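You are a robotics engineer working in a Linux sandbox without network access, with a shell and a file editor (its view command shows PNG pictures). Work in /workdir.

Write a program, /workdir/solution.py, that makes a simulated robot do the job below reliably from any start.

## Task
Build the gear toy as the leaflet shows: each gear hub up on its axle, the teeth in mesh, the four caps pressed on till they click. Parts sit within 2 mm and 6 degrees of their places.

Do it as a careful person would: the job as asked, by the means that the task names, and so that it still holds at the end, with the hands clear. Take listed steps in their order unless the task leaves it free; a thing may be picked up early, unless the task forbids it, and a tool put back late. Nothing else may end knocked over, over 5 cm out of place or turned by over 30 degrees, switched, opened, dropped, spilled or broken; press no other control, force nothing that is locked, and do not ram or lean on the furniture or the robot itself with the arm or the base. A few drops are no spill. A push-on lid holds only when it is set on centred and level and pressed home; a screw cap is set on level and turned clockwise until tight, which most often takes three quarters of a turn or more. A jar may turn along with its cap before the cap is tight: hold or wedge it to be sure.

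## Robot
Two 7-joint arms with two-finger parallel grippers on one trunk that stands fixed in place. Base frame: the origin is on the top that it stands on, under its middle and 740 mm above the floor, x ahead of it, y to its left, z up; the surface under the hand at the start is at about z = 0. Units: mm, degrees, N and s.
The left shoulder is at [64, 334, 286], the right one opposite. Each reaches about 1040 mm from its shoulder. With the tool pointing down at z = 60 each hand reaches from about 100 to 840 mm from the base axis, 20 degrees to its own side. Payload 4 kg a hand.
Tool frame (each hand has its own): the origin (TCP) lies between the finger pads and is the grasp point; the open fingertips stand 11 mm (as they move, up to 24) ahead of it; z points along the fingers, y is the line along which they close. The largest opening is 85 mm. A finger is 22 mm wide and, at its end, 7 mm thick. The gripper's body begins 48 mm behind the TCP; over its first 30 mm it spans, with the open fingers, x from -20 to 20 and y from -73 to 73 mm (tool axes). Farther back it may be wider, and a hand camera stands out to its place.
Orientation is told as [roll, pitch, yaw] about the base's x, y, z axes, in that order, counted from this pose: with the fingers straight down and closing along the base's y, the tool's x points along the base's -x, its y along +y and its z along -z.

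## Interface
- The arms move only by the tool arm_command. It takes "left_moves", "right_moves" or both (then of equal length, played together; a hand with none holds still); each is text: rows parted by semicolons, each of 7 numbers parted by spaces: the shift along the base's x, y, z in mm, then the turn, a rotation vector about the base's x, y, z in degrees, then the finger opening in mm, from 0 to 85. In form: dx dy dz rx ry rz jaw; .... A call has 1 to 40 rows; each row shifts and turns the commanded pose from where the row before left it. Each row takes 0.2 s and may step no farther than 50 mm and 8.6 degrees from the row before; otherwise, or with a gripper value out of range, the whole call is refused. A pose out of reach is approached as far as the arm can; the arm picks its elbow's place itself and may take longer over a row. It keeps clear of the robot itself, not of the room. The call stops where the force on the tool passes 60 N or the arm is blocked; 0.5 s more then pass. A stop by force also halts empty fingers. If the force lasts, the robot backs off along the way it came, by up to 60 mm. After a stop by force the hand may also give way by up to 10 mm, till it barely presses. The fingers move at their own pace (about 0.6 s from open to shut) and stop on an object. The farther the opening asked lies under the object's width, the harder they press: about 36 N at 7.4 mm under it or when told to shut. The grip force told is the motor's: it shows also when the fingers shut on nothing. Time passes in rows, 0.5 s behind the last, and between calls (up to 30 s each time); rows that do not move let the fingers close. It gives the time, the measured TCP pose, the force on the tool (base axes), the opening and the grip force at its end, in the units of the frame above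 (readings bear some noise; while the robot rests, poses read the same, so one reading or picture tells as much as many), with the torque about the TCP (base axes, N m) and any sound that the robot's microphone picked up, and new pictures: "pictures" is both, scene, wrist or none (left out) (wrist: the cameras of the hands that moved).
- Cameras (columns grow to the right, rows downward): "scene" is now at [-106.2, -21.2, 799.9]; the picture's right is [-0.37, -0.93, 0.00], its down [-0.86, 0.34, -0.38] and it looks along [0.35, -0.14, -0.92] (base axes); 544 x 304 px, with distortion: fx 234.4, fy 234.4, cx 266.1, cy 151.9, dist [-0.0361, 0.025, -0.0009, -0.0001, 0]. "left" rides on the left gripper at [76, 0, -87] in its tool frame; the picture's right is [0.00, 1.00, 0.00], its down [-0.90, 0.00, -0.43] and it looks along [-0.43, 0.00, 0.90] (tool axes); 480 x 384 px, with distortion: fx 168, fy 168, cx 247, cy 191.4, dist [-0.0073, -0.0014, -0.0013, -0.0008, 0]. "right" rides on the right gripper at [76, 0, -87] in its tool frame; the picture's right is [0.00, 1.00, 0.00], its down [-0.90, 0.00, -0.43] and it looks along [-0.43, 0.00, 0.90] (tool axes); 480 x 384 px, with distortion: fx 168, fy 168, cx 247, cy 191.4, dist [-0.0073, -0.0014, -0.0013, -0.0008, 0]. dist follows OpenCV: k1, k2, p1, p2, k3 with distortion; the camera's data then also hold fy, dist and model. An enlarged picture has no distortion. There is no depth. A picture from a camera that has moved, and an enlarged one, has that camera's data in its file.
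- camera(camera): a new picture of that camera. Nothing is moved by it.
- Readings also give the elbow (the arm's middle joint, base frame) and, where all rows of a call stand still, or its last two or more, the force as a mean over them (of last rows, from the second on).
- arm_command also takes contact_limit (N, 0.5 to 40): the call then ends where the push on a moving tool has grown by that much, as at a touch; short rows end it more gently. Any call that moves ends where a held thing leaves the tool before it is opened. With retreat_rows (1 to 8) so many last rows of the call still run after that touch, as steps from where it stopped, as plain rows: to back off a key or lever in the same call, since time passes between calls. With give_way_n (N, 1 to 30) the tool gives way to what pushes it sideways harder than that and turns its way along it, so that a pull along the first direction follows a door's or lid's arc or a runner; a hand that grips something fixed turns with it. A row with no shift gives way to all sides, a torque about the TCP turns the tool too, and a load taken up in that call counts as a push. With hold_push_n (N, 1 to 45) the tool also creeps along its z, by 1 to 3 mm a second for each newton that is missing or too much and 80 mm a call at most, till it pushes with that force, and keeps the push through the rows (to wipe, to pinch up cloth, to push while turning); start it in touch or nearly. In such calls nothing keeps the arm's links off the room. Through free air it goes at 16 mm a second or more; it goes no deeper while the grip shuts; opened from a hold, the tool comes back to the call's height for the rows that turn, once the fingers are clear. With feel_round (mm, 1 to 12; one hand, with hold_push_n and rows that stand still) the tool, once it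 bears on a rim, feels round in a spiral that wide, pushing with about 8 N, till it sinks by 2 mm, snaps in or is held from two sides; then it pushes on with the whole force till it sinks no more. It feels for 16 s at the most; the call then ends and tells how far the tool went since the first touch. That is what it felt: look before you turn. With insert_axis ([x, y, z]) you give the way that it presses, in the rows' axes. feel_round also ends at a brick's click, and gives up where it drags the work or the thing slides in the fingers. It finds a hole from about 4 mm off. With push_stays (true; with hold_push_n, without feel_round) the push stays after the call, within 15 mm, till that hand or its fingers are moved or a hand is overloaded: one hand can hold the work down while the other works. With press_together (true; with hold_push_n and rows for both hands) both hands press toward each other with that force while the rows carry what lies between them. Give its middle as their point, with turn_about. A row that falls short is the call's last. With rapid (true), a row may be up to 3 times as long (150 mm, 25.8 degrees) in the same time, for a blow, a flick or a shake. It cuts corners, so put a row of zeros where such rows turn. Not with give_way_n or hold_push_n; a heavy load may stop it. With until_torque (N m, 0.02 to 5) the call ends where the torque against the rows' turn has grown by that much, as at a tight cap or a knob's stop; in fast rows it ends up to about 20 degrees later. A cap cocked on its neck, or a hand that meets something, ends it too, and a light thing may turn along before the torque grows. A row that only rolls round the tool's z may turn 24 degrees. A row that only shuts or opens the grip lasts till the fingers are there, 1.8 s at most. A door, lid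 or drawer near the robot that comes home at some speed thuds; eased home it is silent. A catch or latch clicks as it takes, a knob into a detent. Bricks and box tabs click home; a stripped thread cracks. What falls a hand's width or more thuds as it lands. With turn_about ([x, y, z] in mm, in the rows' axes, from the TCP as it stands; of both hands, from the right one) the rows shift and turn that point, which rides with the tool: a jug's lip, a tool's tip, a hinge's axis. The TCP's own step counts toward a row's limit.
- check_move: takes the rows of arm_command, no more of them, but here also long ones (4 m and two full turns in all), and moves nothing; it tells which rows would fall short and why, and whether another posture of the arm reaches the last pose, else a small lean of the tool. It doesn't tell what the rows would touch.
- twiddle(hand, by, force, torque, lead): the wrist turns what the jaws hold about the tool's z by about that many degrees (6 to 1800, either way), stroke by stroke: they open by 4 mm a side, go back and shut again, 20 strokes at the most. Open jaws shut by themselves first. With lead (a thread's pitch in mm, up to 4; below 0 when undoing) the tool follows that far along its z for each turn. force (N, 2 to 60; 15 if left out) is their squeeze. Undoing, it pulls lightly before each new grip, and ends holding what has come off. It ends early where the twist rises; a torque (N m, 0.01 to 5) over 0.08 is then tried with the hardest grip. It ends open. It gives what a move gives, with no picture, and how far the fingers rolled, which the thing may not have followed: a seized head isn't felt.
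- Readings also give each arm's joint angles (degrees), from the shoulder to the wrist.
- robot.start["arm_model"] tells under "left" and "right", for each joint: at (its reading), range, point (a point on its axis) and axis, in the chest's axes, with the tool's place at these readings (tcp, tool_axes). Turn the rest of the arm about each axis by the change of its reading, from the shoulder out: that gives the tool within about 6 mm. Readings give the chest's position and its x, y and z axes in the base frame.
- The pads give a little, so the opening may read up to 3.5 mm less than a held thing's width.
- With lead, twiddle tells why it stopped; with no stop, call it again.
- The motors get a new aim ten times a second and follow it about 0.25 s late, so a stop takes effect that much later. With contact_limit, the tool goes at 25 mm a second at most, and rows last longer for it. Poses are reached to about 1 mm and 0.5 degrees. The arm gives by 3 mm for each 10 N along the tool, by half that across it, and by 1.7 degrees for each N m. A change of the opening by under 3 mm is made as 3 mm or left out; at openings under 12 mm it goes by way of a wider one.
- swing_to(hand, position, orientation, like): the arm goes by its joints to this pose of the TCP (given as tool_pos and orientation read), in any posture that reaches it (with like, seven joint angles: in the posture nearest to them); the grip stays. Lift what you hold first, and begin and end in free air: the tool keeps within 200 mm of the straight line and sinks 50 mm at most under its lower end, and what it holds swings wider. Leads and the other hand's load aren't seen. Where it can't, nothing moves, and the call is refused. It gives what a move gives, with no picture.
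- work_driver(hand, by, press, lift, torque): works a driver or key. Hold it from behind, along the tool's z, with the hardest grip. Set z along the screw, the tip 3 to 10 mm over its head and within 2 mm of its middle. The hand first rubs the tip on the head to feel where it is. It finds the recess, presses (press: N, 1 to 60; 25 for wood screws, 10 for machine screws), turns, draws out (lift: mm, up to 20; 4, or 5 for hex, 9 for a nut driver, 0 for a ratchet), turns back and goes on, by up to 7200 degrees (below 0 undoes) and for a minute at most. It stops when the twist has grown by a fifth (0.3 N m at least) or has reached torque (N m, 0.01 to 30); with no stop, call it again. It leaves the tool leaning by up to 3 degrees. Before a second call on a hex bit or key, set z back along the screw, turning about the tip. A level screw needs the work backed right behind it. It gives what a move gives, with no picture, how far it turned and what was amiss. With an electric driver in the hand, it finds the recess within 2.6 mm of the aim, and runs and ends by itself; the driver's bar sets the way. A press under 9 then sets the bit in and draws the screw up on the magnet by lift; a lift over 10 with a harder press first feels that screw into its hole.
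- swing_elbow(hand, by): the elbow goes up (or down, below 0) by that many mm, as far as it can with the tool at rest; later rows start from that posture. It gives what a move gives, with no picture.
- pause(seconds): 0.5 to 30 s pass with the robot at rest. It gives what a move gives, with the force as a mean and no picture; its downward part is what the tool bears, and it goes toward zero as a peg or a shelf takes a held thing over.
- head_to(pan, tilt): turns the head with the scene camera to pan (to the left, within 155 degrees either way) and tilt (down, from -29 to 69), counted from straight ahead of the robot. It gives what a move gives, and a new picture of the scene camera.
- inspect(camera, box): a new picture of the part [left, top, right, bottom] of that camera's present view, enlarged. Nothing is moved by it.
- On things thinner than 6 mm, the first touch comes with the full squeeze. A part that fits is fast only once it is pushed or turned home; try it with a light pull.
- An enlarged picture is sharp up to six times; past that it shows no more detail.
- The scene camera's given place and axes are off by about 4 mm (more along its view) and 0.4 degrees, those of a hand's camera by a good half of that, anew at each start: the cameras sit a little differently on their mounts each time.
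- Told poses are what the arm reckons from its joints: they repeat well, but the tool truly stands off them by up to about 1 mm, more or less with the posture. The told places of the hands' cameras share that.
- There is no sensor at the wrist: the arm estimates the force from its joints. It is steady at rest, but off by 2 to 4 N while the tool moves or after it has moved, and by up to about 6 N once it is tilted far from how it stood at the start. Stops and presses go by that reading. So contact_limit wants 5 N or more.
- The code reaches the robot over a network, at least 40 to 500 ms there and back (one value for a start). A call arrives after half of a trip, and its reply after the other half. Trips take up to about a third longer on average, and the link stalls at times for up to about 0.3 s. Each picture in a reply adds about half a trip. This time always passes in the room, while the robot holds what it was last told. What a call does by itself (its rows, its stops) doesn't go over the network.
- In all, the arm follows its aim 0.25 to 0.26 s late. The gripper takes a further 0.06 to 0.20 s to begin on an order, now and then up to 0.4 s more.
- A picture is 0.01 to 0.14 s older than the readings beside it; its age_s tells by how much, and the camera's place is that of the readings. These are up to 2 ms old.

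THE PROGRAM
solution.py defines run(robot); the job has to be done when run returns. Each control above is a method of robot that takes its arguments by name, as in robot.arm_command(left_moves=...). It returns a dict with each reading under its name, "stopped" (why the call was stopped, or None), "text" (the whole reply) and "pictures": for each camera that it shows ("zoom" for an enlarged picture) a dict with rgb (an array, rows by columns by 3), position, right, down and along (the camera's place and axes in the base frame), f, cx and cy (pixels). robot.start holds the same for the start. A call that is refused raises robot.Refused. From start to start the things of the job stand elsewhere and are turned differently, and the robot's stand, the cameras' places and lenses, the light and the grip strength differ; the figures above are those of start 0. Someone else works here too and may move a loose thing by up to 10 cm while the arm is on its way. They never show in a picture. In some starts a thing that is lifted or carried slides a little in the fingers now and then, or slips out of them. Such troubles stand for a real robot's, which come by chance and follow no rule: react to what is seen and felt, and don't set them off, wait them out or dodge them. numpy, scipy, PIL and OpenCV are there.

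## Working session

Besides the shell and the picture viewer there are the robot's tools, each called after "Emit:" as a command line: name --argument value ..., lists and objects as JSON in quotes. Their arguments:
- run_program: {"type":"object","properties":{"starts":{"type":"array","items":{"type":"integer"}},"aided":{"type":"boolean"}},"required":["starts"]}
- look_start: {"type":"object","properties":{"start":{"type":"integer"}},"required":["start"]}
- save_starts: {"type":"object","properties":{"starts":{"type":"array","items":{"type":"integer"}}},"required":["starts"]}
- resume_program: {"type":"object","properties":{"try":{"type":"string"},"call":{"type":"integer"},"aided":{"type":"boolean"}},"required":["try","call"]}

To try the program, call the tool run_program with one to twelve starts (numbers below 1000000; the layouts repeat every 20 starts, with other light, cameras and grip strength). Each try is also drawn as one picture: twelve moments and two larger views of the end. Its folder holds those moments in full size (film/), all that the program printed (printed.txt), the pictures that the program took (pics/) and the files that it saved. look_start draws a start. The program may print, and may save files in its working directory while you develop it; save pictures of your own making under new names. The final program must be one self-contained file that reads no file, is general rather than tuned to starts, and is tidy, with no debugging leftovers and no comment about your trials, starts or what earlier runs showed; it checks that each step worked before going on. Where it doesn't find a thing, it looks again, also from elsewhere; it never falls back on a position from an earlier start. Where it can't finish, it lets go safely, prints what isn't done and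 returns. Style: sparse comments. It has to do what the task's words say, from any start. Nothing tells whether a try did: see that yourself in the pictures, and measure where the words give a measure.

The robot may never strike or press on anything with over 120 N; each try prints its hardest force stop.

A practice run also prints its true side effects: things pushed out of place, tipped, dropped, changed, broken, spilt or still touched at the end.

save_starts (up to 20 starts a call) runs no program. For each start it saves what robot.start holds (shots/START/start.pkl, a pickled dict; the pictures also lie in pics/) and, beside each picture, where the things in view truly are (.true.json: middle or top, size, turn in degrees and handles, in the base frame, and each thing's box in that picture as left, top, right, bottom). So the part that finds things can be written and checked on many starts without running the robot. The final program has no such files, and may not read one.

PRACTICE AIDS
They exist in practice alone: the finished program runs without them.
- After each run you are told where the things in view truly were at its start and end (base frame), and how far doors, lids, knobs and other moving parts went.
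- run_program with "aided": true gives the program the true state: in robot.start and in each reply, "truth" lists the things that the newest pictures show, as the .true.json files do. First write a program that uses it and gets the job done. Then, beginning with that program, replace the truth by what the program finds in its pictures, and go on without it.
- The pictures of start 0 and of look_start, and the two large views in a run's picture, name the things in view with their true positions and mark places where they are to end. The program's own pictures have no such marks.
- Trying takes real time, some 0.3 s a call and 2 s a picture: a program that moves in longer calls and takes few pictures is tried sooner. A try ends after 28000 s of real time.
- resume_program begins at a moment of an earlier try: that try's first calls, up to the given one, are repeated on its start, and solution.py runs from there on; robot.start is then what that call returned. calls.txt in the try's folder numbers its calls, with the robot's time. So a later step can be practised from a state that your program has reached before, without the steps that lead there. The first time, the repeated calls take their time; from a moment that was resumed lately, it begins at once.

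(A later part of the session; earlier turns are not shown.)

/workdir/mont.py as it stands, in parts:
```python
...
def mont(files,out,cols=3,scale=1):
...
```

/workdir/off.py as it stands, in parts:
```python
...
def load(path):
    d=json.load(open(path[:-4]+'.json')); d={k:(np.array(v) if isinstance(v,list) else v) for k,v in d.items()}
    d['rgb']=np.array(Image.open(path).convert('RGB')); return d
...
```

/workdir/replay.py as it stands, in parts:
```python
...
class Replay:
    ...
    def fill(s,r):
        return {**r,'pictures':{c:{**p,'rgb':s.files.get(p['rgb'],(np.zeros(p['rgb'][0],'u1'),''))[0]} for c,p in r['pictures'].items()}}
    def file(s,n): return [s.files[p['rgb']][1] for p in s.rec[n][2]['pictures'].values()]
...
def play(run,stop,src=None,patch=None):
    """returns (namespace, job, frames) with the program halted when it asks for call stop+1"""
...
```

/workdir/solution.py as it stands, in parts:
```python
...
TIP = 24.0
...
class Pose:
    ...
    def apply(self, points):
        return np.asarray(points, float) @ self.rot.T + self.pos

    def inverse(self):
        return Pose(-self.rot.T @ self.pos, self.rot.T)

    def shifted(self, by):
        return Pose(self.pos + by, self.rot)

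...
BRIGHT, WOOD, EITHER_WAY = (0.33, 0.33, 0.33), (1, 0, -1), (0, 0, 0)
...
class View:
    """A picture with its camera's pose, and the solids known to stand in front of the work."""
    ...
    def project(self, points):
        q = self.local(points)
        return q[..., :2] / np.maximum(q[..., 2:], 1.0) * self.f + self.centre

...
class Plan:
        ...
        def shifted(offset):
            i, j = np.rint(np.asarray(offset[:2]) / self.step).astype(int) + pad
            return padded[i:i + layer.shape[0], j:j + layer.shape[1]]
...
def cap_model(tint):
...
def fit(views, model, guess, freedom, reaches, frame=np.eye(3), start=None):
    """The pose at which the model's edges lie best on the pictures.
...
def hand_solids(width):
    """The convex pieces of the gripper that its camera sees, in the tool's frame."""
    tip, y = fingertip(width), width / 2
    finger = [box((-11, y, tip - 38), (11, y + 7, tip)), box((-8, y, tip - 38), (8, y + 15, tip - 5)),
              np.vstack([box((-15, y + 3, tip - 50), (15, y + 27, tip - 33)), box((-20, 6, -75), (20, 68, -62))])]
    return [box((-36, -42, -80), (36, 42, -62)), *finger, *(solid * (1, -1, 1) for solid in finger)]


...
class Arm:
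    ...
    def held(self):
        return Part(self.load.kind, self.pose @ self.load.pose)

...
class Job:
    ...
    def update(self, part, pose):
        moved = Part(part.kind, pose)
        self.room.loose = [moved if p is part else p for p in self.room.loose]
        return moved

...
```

```bash
cd /workdir && python3 summ.py runs/020*
```

```text
== runs/020_start45
S
 #38 red: id0.99 c R(0.99 -0.29 0.10 31.75) 24.9 R(0.99 z47.2 y179) 0.3 => z22.9 y179 1.00
 #69 yel: ! the right arm found no way id1.00 c DOWN R(1.00 4.79 0.13 34.01) id1.00 c L(1.00 -0.88 0.19 31.95) 25.4 L(1.00 z47.4 y115) 0.3 => z22.5 y-177 1.00
 #126 blu: id0.99 c R(0.99 -0.42 0.07 31.65) 25.6 R(0.98 z47.7 y-72) 0.3 => z22.9 y174 0.99
 #161 gre: id1.00 c R(0.96 -0.17 0.10 31.65) 25.7 R(0.96 z47.6 y-9) 0.1 => z22.8 y172 1.00 cap 43.56 0.17
 #192 cap: id0.98 c R(0.97 -0.35 0.11 25.94) 2.7 SNAP 0.2 => z22.8 y180 1.00 cap 44.17 1.00
 #219 cap: id1.00 c DOWN L(0.94 1.42 0.20 27.57) id1.00 c R(1.00 -0.14 0.12 26.15) 3.6 SNAP -0.5 => z23.4 y-177 0.94 cap 43.92 0.93
 #276 cap: id0.98 c R(0.97 -0.17 0.12 26.47) 3.2 SNAP -0.4 => z23.1 y174 0.99 cap 44.09 0.98
 #303 cap: id1.00 c DOWN L(1.00 6.33 0.23 29.23) id0.98 c R(0.23 0.78 -0.00 25.62) 3.0 -2.9 -2.9 -2.7 => z22.7 y171 1.00 cap 44.38 0.10 => z22.9 y171 1.00 cap 47.28 0.13 S id(0.60 z8.40 89.5) id(0.27 z8.56 87.5) id0.43 id(1.00 z28.35 [ 41.51 -77.84])
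 #419 cap: id(1.00 z26.83 [  1.14 -95.16]) c DOWN R(1.00 5.40 0.16 22.05) id1.00 c R(0.97 -0.28 0.13 26.59) 3.5 SNAP -0.4 => z22.8 y171 0.96 cap 43.74 0.97
 CRANK => z23.2 y179 1.00
== runs/020_start55
S
 #39 red: id1.00 c id1.00 id1.00 c R(1.00 0.05 0.11 31.02) 24.9 R(1.00 z47.3 y-163) 0.7 => z22.8 y-163 1.00
 #81 yel: id1.00 c R(0.96 -0.57 0.12 32.23) 24.6 R(0.99 z46.8 y-22) -0.3 => z22.5 y-160 1.00
 #112 blu: id1.00 c R(0.98 -0.66 0.13 31.38) 25.7 R(0.99 z47.0 y-54) 5.4 R(0.96 z30.2 y-59) 0.5 => z22.9 y-162 1.00
 #148 gre: id1.00 c R(1.00 0.49 0.11 31.81) 25.1 R(0.98 z47.5 y2) -1.1 => z22.8 y-156 1.00 cap 44.24 0.13
 #179 cap: id1.00 c R(0.94 0.45 0.14 26.11) 3.5 -0.0 SNAP -3.6 => z22.8 y-178 1.00 cap 43.91 1.00
 #207 cap: id1.00 c R(1.00 -0.18 0.16 26.17) 3.6 SNAP -1.2 => z23.1 y-165 0.92 cap 43.82 0.97
 #234 cap: id1.00 c L(0.92 -0.14 0.47 29.47) 2.9 SNAP -0.3 => z22.8 y-162 1.00 cap 43.51 1.00
 #265 cap: id1.00 c DOWN L(0.87 5.53 0.48 27.92) id1.00 c L(1.00 -0.58 0.48 26.09) 3.4 SNAP -2.6 => z22.8 y-156 0.94 cap 43.81 1.00
 CRANK => z22.8 y-178 1.00 c
 CRANK => z22.4 y-164 1.00
== runs/020_start58
S
 #37 red: id0.97 c R(0.97 -0.57 0.02 31.56) 24.6 R(0.96 z46.4 y92) 0.3 => z22.7 y92 1.00
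 #67 yel: id0.95 c id0.93 id1.00 c L(1.00 0.02 0.74 31.76) 25.1 L(0.99 z47.1 y-16) 0.4 => z22.7 y95 1.00
 #118 blu: id1.00 c L(0.99 0.04 0.70 31.59) 25.5 L(0.99 z47.5 y-65) 0.5 => z22.9 y86 0.97
 #149 gre: REF REF ! the right arm found no way id0.95 c R(0.98 -0.25 -0.06 31.69) 24.2 R(0.99 z46.4 y108) -0.0 => z22.7 y86 0.98 cap 47.27 0.23
 #188 cap: id1.00 c L(1.00 -0.29 0.69 26.40) 3.9 SNAP -0.8 => z22.6 y91 1.00 cap 43.66 1.00
 #218 cap: id1.00 c R(0.94 0.19 0.07 25.99) 3.7 SNAP -0.2 => z23.1 y96 0.94 cap 44.28 0.98
 #248 cap: id0.98 c R(0.91 0.36 0.04 26.08) 3.5 SNAP -0.7 => z23.2 y87 0.93 cap 44.06 1.00
 #275 cap: id1.00 c L(0.89 0.08 0.69 26.48) 3.7 SNAP -0.5 => z22.5 y84 0.95 cap 43.73 0.98
 CRANK => z22.9 y91 1.00
```

```bash
cd /workdir && awk '/^ *#3[2-9][0-9] /,0' runs/020_start45/trace.txt | head -75 | cut -c1-230
```

```text
   #321 > look_at_load left = Fit([309.99 -270.32 68.06 y20.1 r[ 0.22 -0.32]] 1.00 n34) cap[6.33 0.23 29.23 y-0.0 r24.4]
   #323 > let_go left 18 
  #327 > pick cap green
   #328 > travel left [404.11 570.89 340.00 y125.0 r0.0] 
   #331 > travel right [310.00 -270.00 116.50 y11.3 r0.0]
   posture off [-9.67  0.14 -9.8  -0.25 -0.   -0.08 -0.03] [  5.47  -1.04   0.   101.55   0.    79.48 -89.67]
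   #335 > spot right cap[310.00 -270.00 0.00 y20.0 r[0. 0.]]
    #336 > identify right cap [ 310.5 -271.5    8. ] (arr,arr,arr,arr,arr,arr,arr,arr) = Fit([308.62 -271.67 0.20 y0.0 r[-0.04 -0.01]] 0.98 n60)
   < spot = cap[308.62 -271.67 0.20 y0.0 r[-0.04 -0.01]]
   #337 > close_on right cap[308.62 -271.67 0.20 y0.0 r[-0.04 -0.01]] [0.00 0.00 26.50 y11.3 r0.0]
    #339 > measure right cap[308.62 -271.67 0.20 y0.0 r[-0.04 -0.01]] () = Fit([308.55 -271.55 0.30 y0.0 r[-0.05 -0.03]] 1.00 n60)
    #342 > measure right cap[308.55 -271.55 0.30 y0.0 r[-0.05 -0.03]] (view) = Fit([308.83 -271.53 0.95 y-0.0 r[0.01 0.11]] 0.99 n120)
   < close_on = True
  < pick = Grasp(-9 right [0.00 0.00 26.50 y11.3 r0.0] True) cap[0.78 -0.00 25.62 y11.4 r0.0]
  #345 > aim_at_axle right green
   #345 > travel right [147.82 86.82 93.62 y85.6 r0.0] 
   #347 > look_at_load right = Fit([148.58 89.46 68.85 y73.5 r[16.07 -1.38]] 0.23 n31) cap[0.78 -0.00 25.62 y11.4 r0.0]
   #348 > look_at_board right = Fit([219.75 140.54 0.82 y179.1 r[ 0.06 -0.09]] 0.97 n230)
  < aim_at_axle = [149.87 120.83 43.50 y73.9 r[0. 0.]]
  #349 > thread right [149.87 120.83 43.50 y73.9 r[0. 0.]] green
   #351 > lower right [149.87 120.83 43.50 y73.9 r[0. 0.]] 3.50 = 3.03 F[-1.   1.6  0.8] [150.02 120.15 72.15 y85.3 r0.1]
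   #352 > look_at_board right = Fit([219.99 140.51 0.96 y179.1 r[ 0.05 -0.04]] 0.99 n185)
  < thread = True
  #353 > seat_cap right [149.87 120.83 43.50 y73.9 r[0. 0.]] green
   #353 > lower right [149.87 120.83 43.50 y73.9 r[0. 0.]] -8.00 10
    #354 t566.0 arm_command STOP stopped in row 4 (right hand): contact
   < lower = -2.86 F[-0.8  1.9  1.3] [149.72 119.93 66.26 y85.3 r0.1]
   #354 > lower right [149.87 120.83 43.50 y73.9 r[0. 0.]] -11.20 18
    #355 t567.6 arm_command STOP stopped in row 4 (right hand): contact
   < lower = -2.86 F[-0.7  1.7  1. ] [149.72 120.23 66.26 y85.3 r0.1]
   #355 > lower right [149.87 120.83 43.50 y73.9 r[0. 0.]] -15.20 28
    #356 t569.7 arm_command STOP stopped in row 5 (right hand): contact
   < lower = -2.66 F[-1.2  1.  -0.6] [150.52 122.33 66.46 y85.3 r0.4]
   #356 > let_go right 6 
  #360 > inspect_axle right green
   #360 > look_at_gear right green [219.99 140.51 0.00 y179.1 r[0. 0.]] (2,2,4,1,1,9) = Fit([149.93 120.95 22.74 y171.3 r[ 0.24 -0.14]] 1.00 n184)
   #361 > look_at_cap Fit([149.93 120.95 22.74 y171.3 r[ 0.24 -0.14]] 1.00 n184) = Fit([150.42 120.92 44.38 y171.3 r[ 0.24 -0.11]] 0.10 n60)
  < inspect_axle  STATE 100
 #361 > survey
  #361 > travel right [403.98 -570.91 340.00 y-125.0 r0.0] 
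  #364 > scene_leaflet = [424.00 126.00 0.00 y1.5 r[0. 0.]]
  #365 > scene_board = [219.31 140.41 1.90 y178.9 r[ 0.05 -0.08]]
  #370 > take_stock (view,view,view,view)  
  #370 > face_board
   #370 > travel right [234.84 198.37 126.90 y75.0 r0.0] 
   #374 > look_at_board right = Fit([220.11 140.87 0.44 y178.9 r[ 0.05 -0.09]] 0.99 n233)
  < face_board = right
  #375 > inspect_axle right green
   #375 > look_at_gear right green [220.11 140.87 0.00 y178.9 r[0. 0.]] (2,2,4,1,1,9) = Fit([150.43 121.48 22.89 y171.3 r[ 0.17 -0.08]] 1.00 n146)
   #376 > look_at_cap Fit([150.43 121.48 22.89 y171.3 r[ 0.17 -0.08]] 1.00 n146) = Fit([150.52 121.43 47.28 y171.3 r[ 0.17 -0.08]] 0.13 n60)
  < inspect_axle  STATE 100
  #376 > search
   #376 > travel right [403.98 -570.91 340.00 y-125.0 r0.0] 
   #379 > travel left [236.02 319.10 170.00 y-30.0 r0.0] 
   #384 > identify left cap [228.43 490.1    8.  ] (arr,arr,arr,arr,arr,arr,arr,arr) = Fit([218.60 490.10 8.40 y97.1 r89.5] 0.60 n27)
   #385 > identify left cap [229.43 511.1    8.  ] (arr,arr,arr,arr,arr,arr,arr,arr) = Fit([228.76 518.93 8.56 y-26.9 r87.5] 0.27 n30)
   #386 > travel left [404.11 570.89 340.00 y125.0 r0.0] 
   #389 > travel right [253.43 -315.90 170.00 y-0.0 r0.0]
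   posture off [-8.97  0.24 -9.1  -0.33 -0.   -0.01 -0.23] [  5.47  -1.04   0.   101.53   0.    79.51 -89.57]
   #394 > travel right [403.98 -570.91 340.00 y-125.0 r0.0]
   posture off [-8.87  0.24 -8.6  -0.3  -0.3  -0.04  0.55] [  5.47  -1.04   0.   101.5    0.    79.54 -89.75]
   #397 > travel left [383.43 334.10 170.00 y-0.0 r0.0] 
   #402 > identify left cap [222.43 447.1    8.  ] (arr,arr,arr,arr,arr,arr,arr,arr) = Fit([224.00 445.20 -4.27 y-0.0 r[ 0.01 -0.01]] 0.43 n60)
   #403 > travel left [404.11 570.89 340.00 y125.0 r0.0] 
   #406 > travel right [383.43 -265.90 170.00 y-0.0 r0.0]
   posture off [-13.55   0.53 -13.6   -0.46  -0.1    0.02   0.14] [  5.45  -1.03   0.   101.56   0.    79.48 -10.94]
   #411 > travel right [403.98 -570.91 340.00 y-125.0 r0.0] 
   #414 > travel left [133.43 119.46 170.00 y-60.0 r0.0]
   posture off [-12.02   0.23 -12.6   -0.39   0.5    0.36  -1.18] [ 70.42   0.77   0.   135.49   0.    43.74 -10.42]
   #418 > identify left cap [150.43 192.1    8.  ] (arr,arr,arr,arr,arr,arr,arr,arr) = Fit([156.58 186.87 28.35 y-49.4 r[ 41.51 -77.84]] 1.00 n60)
 #419 > fit_part cap green
  #419 > pick cap green
   #419 > travel left [404.11 570.89 340.00 y125.0 r0.0] 
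   #421 > travel right [147.18 178.10 138.79 y49.6 r16.0] 
   #424 > spot right cap[156.58 186.87 28.35 y-49.4 r[ 41.51 -77.84]]
```

View /workdir/runs/020_start45/film.png

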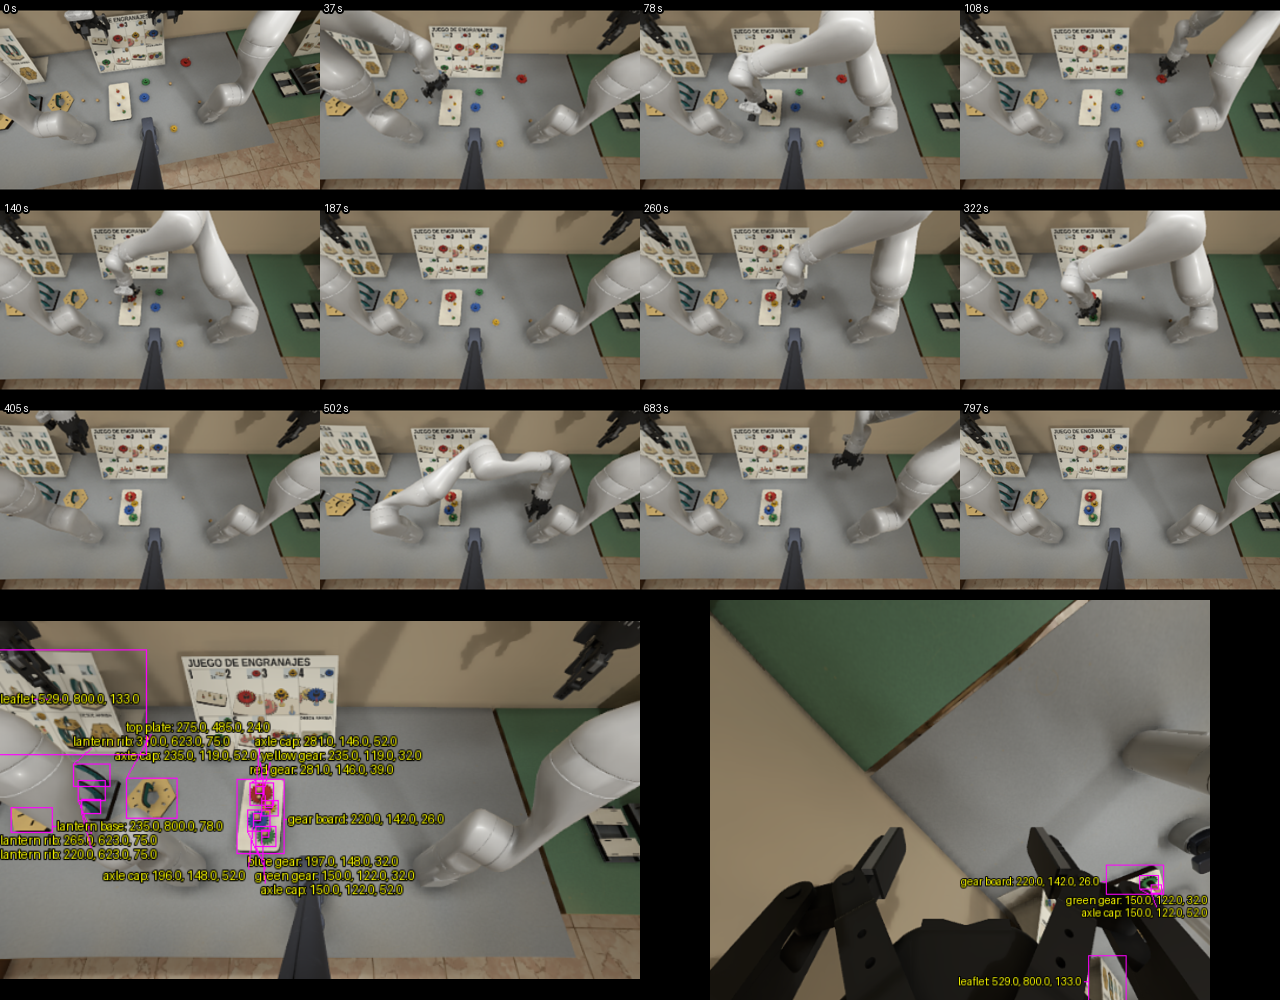

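```bash
cd /workdir && ls runs/020_start45/pics | sed -n 1,4p; sed -n 340,362p runs/020_start45/calls.txt | cut -c1-150; cat mont.py; cat replay.py | head -40
```

```text
000_left.json
000_left.png
000_right.json
000_right.png
340 547.0 s inspect
341 548.1 s arm_command
342 550.6 s arm_command
343 550.8 s inspect
344 552.3 s arm_command
345 553.8 s arm_command
346 557.5 s swing_to
347 558.5 s arm_command
348 558.6 s inspect
349 559.0 s inspect
350 561.3 s arm_command
351 562.7 s arm_command
352 564.1 s arm_command
353 564.2 s inspect
354 566.0 s arm_command
355 567.6 s arm_command
356 569.7 s arm_command
357 571.2 s arm_command
358 572.4 s arm_command
359 573.7 s arm_command
360 575.1 s arm_command
361 575.3 s inspect
362 581.3 s swing_to
import sys
from PIL import Image, ImageDraw
def mont(files,out,cols=3,scale=1):
    ims=[Image.open(f).convert('RGB') for f in files]
    w=int(max(i.width for i in ims)*scale);h=int(max(i.height for i in ims)*scale)
    M=Image.new('RGB',(w*cols,h*((len(ims)+cols-1)//cols)))
    for k,i in enumerate(ims):
        i=i.resize((int(i.width*scale),int(i.height*scale)),Image.LANCZOS)
        ImageDraw.Draw(i).text((2,2),'/'.join(files[k].split('/')[-3::2]),fill=(255,0,255))
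        M.paste(i,(k%cols*w,k//cols*h))
    M.save(out)
if __name__=='__main__':
    mont(sys.argv[4:],sys.argv[1],int(sys.argv[2]),float(sys.argv[3]))
import pickle,glob,numpy as np
from PIL import Image
class Done(BaseException): pass
class Replay:
    class Refused(Exception): pass
    def __init__(s,run,stop=10**9):
        s.rec=pickle.load(open(f'{run}/rec.pkl','rb')); s.n=0; s.stop=stop; s.files={}
        for f in sorted(glob.glob(f'{run}/pics/*.png')):
            a=np.array(Image.open(f).convert('RGB')); s.files[(a.shape,int(a.sum()))]=(a,f)
        s.start=s.fill(s.rec[0][2])
    def fill(s,r):
        return {**r,'pictures':{c:{**p,'rgb':s.files.get(p['rgb'],(np.zeros(p['rgb'][0],'u1'),''))[0]} for c,p in r['pictures'].items()}}
    def file(s,n): return [s.files[p['rgb']][1] for p in s.rec[n][2]['pictures'].values()]
    def __getattr__(s,n):
        def g(**k):
            s.n+=1
            if s.n>s.stop or s.n>=len(s.rec): raise Done()
            name,_,r=s.rec[s.n]
            if name!=n: print('diverged at',s.n,name,n); raise Done()
            if isinstance(r,str): raise s.Refused(r)
            return s.fill(r)
        return g
def play(run,stop,src=None,patch=None):
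    """returns (namespace, job, frames) with the program halted when it asks for call stop+1"""
    import sys
    g={'_p':lambda *a:0,'_s':str}; text=open(src or f'{run}/solution.py').read().split('# ---- development only')[0]; exec(text,g)
    if patch: patch(g)
    r=g['R']=Replay(run,stop); job=g['Job'](r); frames={}
    try: job.build()
    except Done:
        tb=sys.exc_info()[2]
        while tb: frames[tb.tb_frame.f_code.co_name]=dict(tb.tb_frame.f_locals); tb=tb.tb_next
    return g,job,frames
```

```bash
cd /workdir && cat > pic.py <<'E'
import sys
from replay import Replay
from mont import mont
r=Replay(sys.argv[1]); fs=[f for n in sys.argv[4:] for f in r.file(int(n))]
mont(fs,'/tmp/m.png',int(sys.argv[2]),float(sys.argv[3]))
E
python3 pic.py runs/020_start45 2 0.8 343 348 349 353; python3 - <<'E'
import pickle
rec=pickle.load(open('/workdir/runs/020_start45/rec.pkl','rb'))
for n in range(343,361):
    r=rec[n][2]
    print(n,rec[n][0],r.get('right_width'),r.get('right_finger_force'),r.get('right_force'),r.get('right_tool_pos'))
E
```

```text
343 inspect None None None None
344 arm_command 16.7 33.9 [-0.3, 1.1, 1.3] [308.6, -270.7, 26.6]
345 arm_command 16.7 33.4 [-0.3, -0.3, -0.8] [308.7, -270.7, 93.9]
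346 swing_to 16.0 29.6 [0.2, -0.9, 0.4] [148.3, 87.8, 93.4]
347 arm_command 16.0 29.7 [0.3, -0.9, 0.5] [148.1, 87.7, 93.5]
348 inspect None None None None
349 inspect None None None None
350 arm_command 16.0 30.0 [-1.2, -0.8, 0.3] [150.5, 120.9, 93.7]
351 arm_command 16.0 30.1 [-1.6, 0.7, 0.7] [150.4, 120.7, 80.9]
352 arm_command 16.0 30.0 [-1.0, 1.6, 0.8] [150.5, 121.0, 72.2]
353 inspect None None None None
354 arm_command 16.0 30.0 [-0.8, 1.9, 1.3] [150.2, 120.8, 66.3]
355 arm_command 16.0 29.1 [-0.7, 1.7, 1.0] [150.2, 121.1, 66.3]
356 arm_command 16.3 30.1 [-1.2, 1.0, -0.6] [151.0, 123.2, 66.5]
357 arm_command 15.3 0.0 [-1.4, 1.1, -0.3] [150.8, 123.0, 66.4]
358 arm_command 19.0 0.1 [-1.3, 1.1, -0.8] [150.8, 122.9, 66.3]
359 arm_command 23.1 0.0 [-1.3, 1.1, -0.8] [150.8, 122.9, 66.3]
360 arm_command 23.1 0.0 [0.2, 0.7, -1.8] [150.8, 122.7, 121.8]
```

View /tmp/m.png

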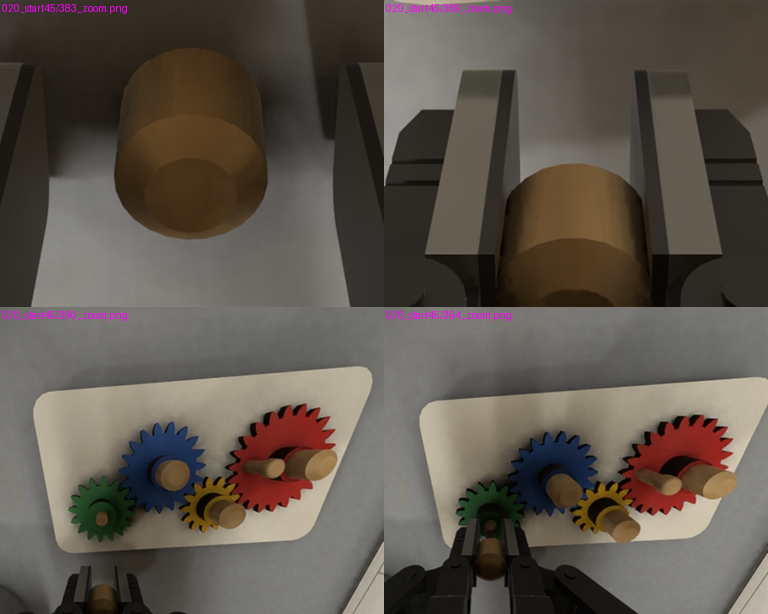

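```bash
cd /workdir && ls runs/020_start45; cat > t10.py <<'E'
from replay import *
import time
g,job,fr=play('runs/020_start45',348,src='solution.py'); globals().update(g)
arm=job.arms[1]
r=Replay('runs/020_start45'); 
pic=r.fill(r.rec[348][2])['pictures']['zoom']
view=View(pic,arm.camera.error,[arm.pose.apply(s) for s in hand_solids(arm.width)])
kind,guess=arm.held(); pads=arm.pose@Pose((TIP-6)*Z)
res=[]
for dx in range(-12,13,4):
  for dz in range(-16,9,4):
    start=guess.shifted(arm.pose.rot@(dx,0,dz))
    f=fit([view],cap_model(EITHER_WAY),start,(3,1,4,0.1,8,0.1),(3,2,1.2,0.8,0.5),pads.rot)
    p=arm.pose.inverse()@f.pose
    res.append((round(f.share,2),dx,dz,p.pos.round(1),round(180-p.tilt,1),sum(m.tried for m in f.matches)))
for x in sorted(res,key=lambda x:-x[0])[:12]: print(x)
E
python3 t10.py; grep -h "look_at_load.*= Fit" runs/01[4-9]*/trace.txt runs/020*/trace.txt | awk '{for(i=1;i<=NF;i++) if($i ~ /^n[0-9]+\)$/) {print $(i-1)}}' | sort -n | head -20 | tr '\n' ' '
```

```text
calls.txt
film
film.png
pics
printed.txt
rec.pkl
solution.py
trace.txt
(np.float64(0.43), -12, -16, array([-11.4,   0. ,   6.9]), np.float64(11.4), 13)
(np.float64(0.43), -12, -12, array([-7.6,  0.1, 15.7]), np.float64(7.9), 13)
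(np.float64(0.43), -12, -8, array([-8.8,  0.1, 17.5]), np.float64(9.1), 13)
(np.float64(0.43), -12, -4, array([-10.2,   0.1,  19.6]), np.float64(10.4), 13)
(np.float64(0.43), -8, -12, array([-5.9,  0.1, 12.8]), np.float64(5.8), 13)
(np.float64(0.43), -8, -8, array([-7.4,  0.1, 15.4]), np.float64(7.9), 13)
(np.float64(0.42), -4, -4, array([ 4.6,  1.6, 23. ]), np.float64(42.6), 40)
(np.float64(0.4), -8, -16, array([-4.7,  0.1, 11. ]), np.float64(4.5), 12)
(np.float64(0.4), -4, -16, array([-3.4,  0.1,  8.9]), np.float64(2.7), 12)
(np.float64(0.4), -4, -12, array([-4.6,  0.1, 10.8]), np.float64(4.5), 12)
(np.float64(0.29), 12, -12, array([11.3,  2.2, 13.2]), np.float64(9.1), 34)
(np.float64(0.24), -12, 4, array([-12.9,   0.3,  41. ]), np.float64(10.4), 45)
0.23 0.77 0.80 0.81 0.84 0.85 0.85 0.86 0.86 0.86 0.87 0.88 0.88 0.88 0.88 0.89 0.89 0.89 0.89 0.89 
```

```bash
cd /workdir && python3 summ.py runs/01[0-9]* runs/020* 2>/dev/null | grep -o "[LR]([0-9.]* [-0-9.]* [-0-9.]* [0-9.]*) [-0-9. ]*" | awk '{x=$2; z=$4; sub(/\)/,"",z); if ((z<28.5 && (z>27||z<25.3||x>1.2||x<-1.2||NF>8)) || (z>=28.5 && (z<30.7||z>32.8||x>1.5||x<-1.5))) if (NF>4) print}' | head -60; python3 summ.py runs/01[0-9]* runs/020* 2>/dev/null | grep -c SNAP
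```

```text
R(0.99 0.01 0.46 29.86) 24.5 -0.3
L(0.64 1.82 -0.74 26.27) 13.0 
L(0.51 1.82 -0.74 26.27) 12.9 
R(1.00 -2.82 -0.16 31.86) 29.5 
R(1.00 -2.81 -0.14 31.74) 29.6 
R(0.99 -2.32 -0.13 30.69) 29.5 
R(1.00 -1.55 -0.12 31.91) 28.2 
R(1.00 -3.01 -0.17 30.65) 28.0 
R(1.00 -1.53 -0.20 31.91) 28.3 
R(0.99 -3.09 -0.17 30.71) 28.2 
R(1.00 -2.72 -0.15 30.77) 29.5 
R(0.99 -1.84 -0.11 31.73) 24.6 3.3 3.2 2.9 3.0 2.8 3.2 
R(0.67 -3.25 -0.14 30.58) 29.3 
R(0.98 -1.65 -0.10 31.81) 24.4 2.7 2.6 2.2
R(1.00 -1.75 -0.04 31.09) 29.1 
R(0.99 -2.59 -0.15 30.86) 29.7 
R(0.99 -2.33 -0.17 30.67) 29.8 
R(1.00 -1.88 -0.16 30.88) 29.7 
R(0.99 -1.81 -0.19 31.73) 29.4 
R(0.99 -1.91 -0.14 31.61) 29.5 
R(0.99 -1.54 -0.18 31.26) 29.7 
R(1.00 -1.57 -0.14 31.16) 29.8 
R(1.00 -1.64 -0.12 31.18) 29.3 
R(0.99 -1.79 -0.11 30.96) 29.7 
R(1.00 -2.43 -0.14 30.74) 29.7 
L(0.58 -0.27 1.13 26.28) 4.7 1.6 1.4 1.3 0.8
L(0.82 -1.75 1.18 26.16) 5.5 -3.4 -3.4 
R(0.97 -2.02 -0.15 26.54) 3.9 
L(0.99 -2.26 -0.23 32.42) 28.8 
L(1.00 -2.13 -0.22 31.80) 29.0 
L(1.00 -2.31 -0.16 32.01) 28.7 
L(0.99 -2.19 -0.16 31.54) 29.3 
L(1.00 -1.75 -0.18 32.66) 28.4 
L(0.99 -1.71 -0.27 32.36) 28.9 
L(0.99 -1.82 -0.10 32.19) 29.1 
L(0.99 -1.93 -0.10 32.33) 28.9 
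L(0.99 -1.76 -0.24 32.24) 28.1 
L(1.00 -1.87 -0.25 32.64) 28.1 
L(0.99 -2.38 -0.22 31.99) 28.9 
L(1.00 -1.64 -0.18 32.69) 28.6 
L(1.00 -1.67 -0.27 32.66) 28.5 
L(0.99 -1.68 -0.20 32.53) 29.0 
L(1.00 -1.51 -0.26 32.66) 28.4 
L(0.99 -1.54 -0.27 32.38) 28.8 
L(0.99 -1.57 -0.31 32.42) 28.7 
L(0.98 -1.90 -0.21 31.99) 29.1 
L(1.00 -1.33 -0.18 32.91) 28.6 
L(1.00 -1.59 -0.21 32.80) 28.1 
L(0.99 -1.53 -0.92 31.34) 29.3 
L(0.99 -1.58 -1.00 31.25) 28.2 
L(0.99 -1.64 -0.98 31.39) 28.7 
L(0.98 -1.70 -1.02 31.33) 25.9 
L(0.97 -1.74 -0.97 31.54) 30.4 
L(0.96 -1.71 -1.00 31.45) 30.4 
L(1.00 -1.61 -0.97 31.60) 30.0 
L(0.99 -1.63 -1.03 31.54) 30.1 
L(0.71 -2.11 -0.57 31.53) 24.2 -0.2
L(1.00 -2.07 -0.59 31.77) 23.6 0.2
R(0.87 1.80 -0.42 25.50) 2.9 -0.1 
L(1.00 -2.03 -0.54 26.42) 3.1 -0.8 -4.4 
94
```

```bash
cd /workdir && cat > t10.py <<'E'
from replay import *
import time
g,job,fr=play('runs/020_start45',353,src='solution.py'); globals().update(g)
arm=job.arms[1]
r=Replay('runs/020_start45'); 
pic=r.fill(r.rec[353][2])['pictures']['zoom']
view=View(pic,arm.camera.error,[arm.pose.apply(s) for s in hand_solids(arm.width)])
kind,guess=arm.held(); pads=arm.pose@Pose((TIP-6)*Z)
res=[]
for dx in range(-12,13,4):
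  for dz in range(-20,9,4):
    start=guess.shifted(arm.pose.rot@(dx,0,dz))
    f=fit([view],cap_model(EITHER_WAY),start,(3,1,4,0.1,8,0.1),(3,2,1.2,0.8,0.5),pads.rot)
    p=arm.pose.inverse()@f.pose
    res.append((round(f.share,2),dx,dz,p.pos.round(1),round(180-p.tilt,1),sum(m.tried for m in f.matches),f))
res.sort(key=lambda x:-x[0])
for x in res[:10]: print(x[:-1])
im=cv2.resize(pic['rgb'],None,fx=3,fy=3,interpolation=cv2.INTER_CUBIC)
for p in view.project(res[0][-1].pose.apply(res[0][-1].matches[0].points)): cv2.circle(im,tuple(int(v) for v in (p+.5)*3),2,(0,255,0),-1)
Image.fromarray(im[700:,200:900]).save('/tmp/m.png')
E
python3 t10.py
```

```text
(np.float64(0.97), 8, 0, array([13. ,  0.2, 23.9]), np.float64(7.6), 33)
(np.float64(0.94), 4, 8, array([12.8,  0.2, 24.5]), np.float64(7.8), 33)
(np.float64(0.94), 8, 4, array([12.9,  0.2, 24.2]), np.float64(8.0), 32)
(np.float64(0.94), 8, 8, array([12.9,  0.2, 24.5]), np.float64(8.5), 32)
(np.float64(0.91), 12, -8, array([13.3,  0.1, 23.7]), np.float64(8.7), 33)
(np.float64(0.91), 12, -4, array([13.4,  0.1, 23.8]), np.float64(10.8), 32)
(np.float64(0.91), 12, 0, array([13.2,  0.1, 24. ]), np.float64(9.7), 33)
(np.float64(0.7), -8, -16, array([0.8, 0. , 1.9]), np.float64(2.2), 21)
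(np.float64(0.7), -4, -20, array([1. , 0. , 1.7]), np.float64(2.0), 21)
(np.float64(0.7), -4, -16, array([1. , 0. , 1.8]), np.float64(1.9), 21)
```

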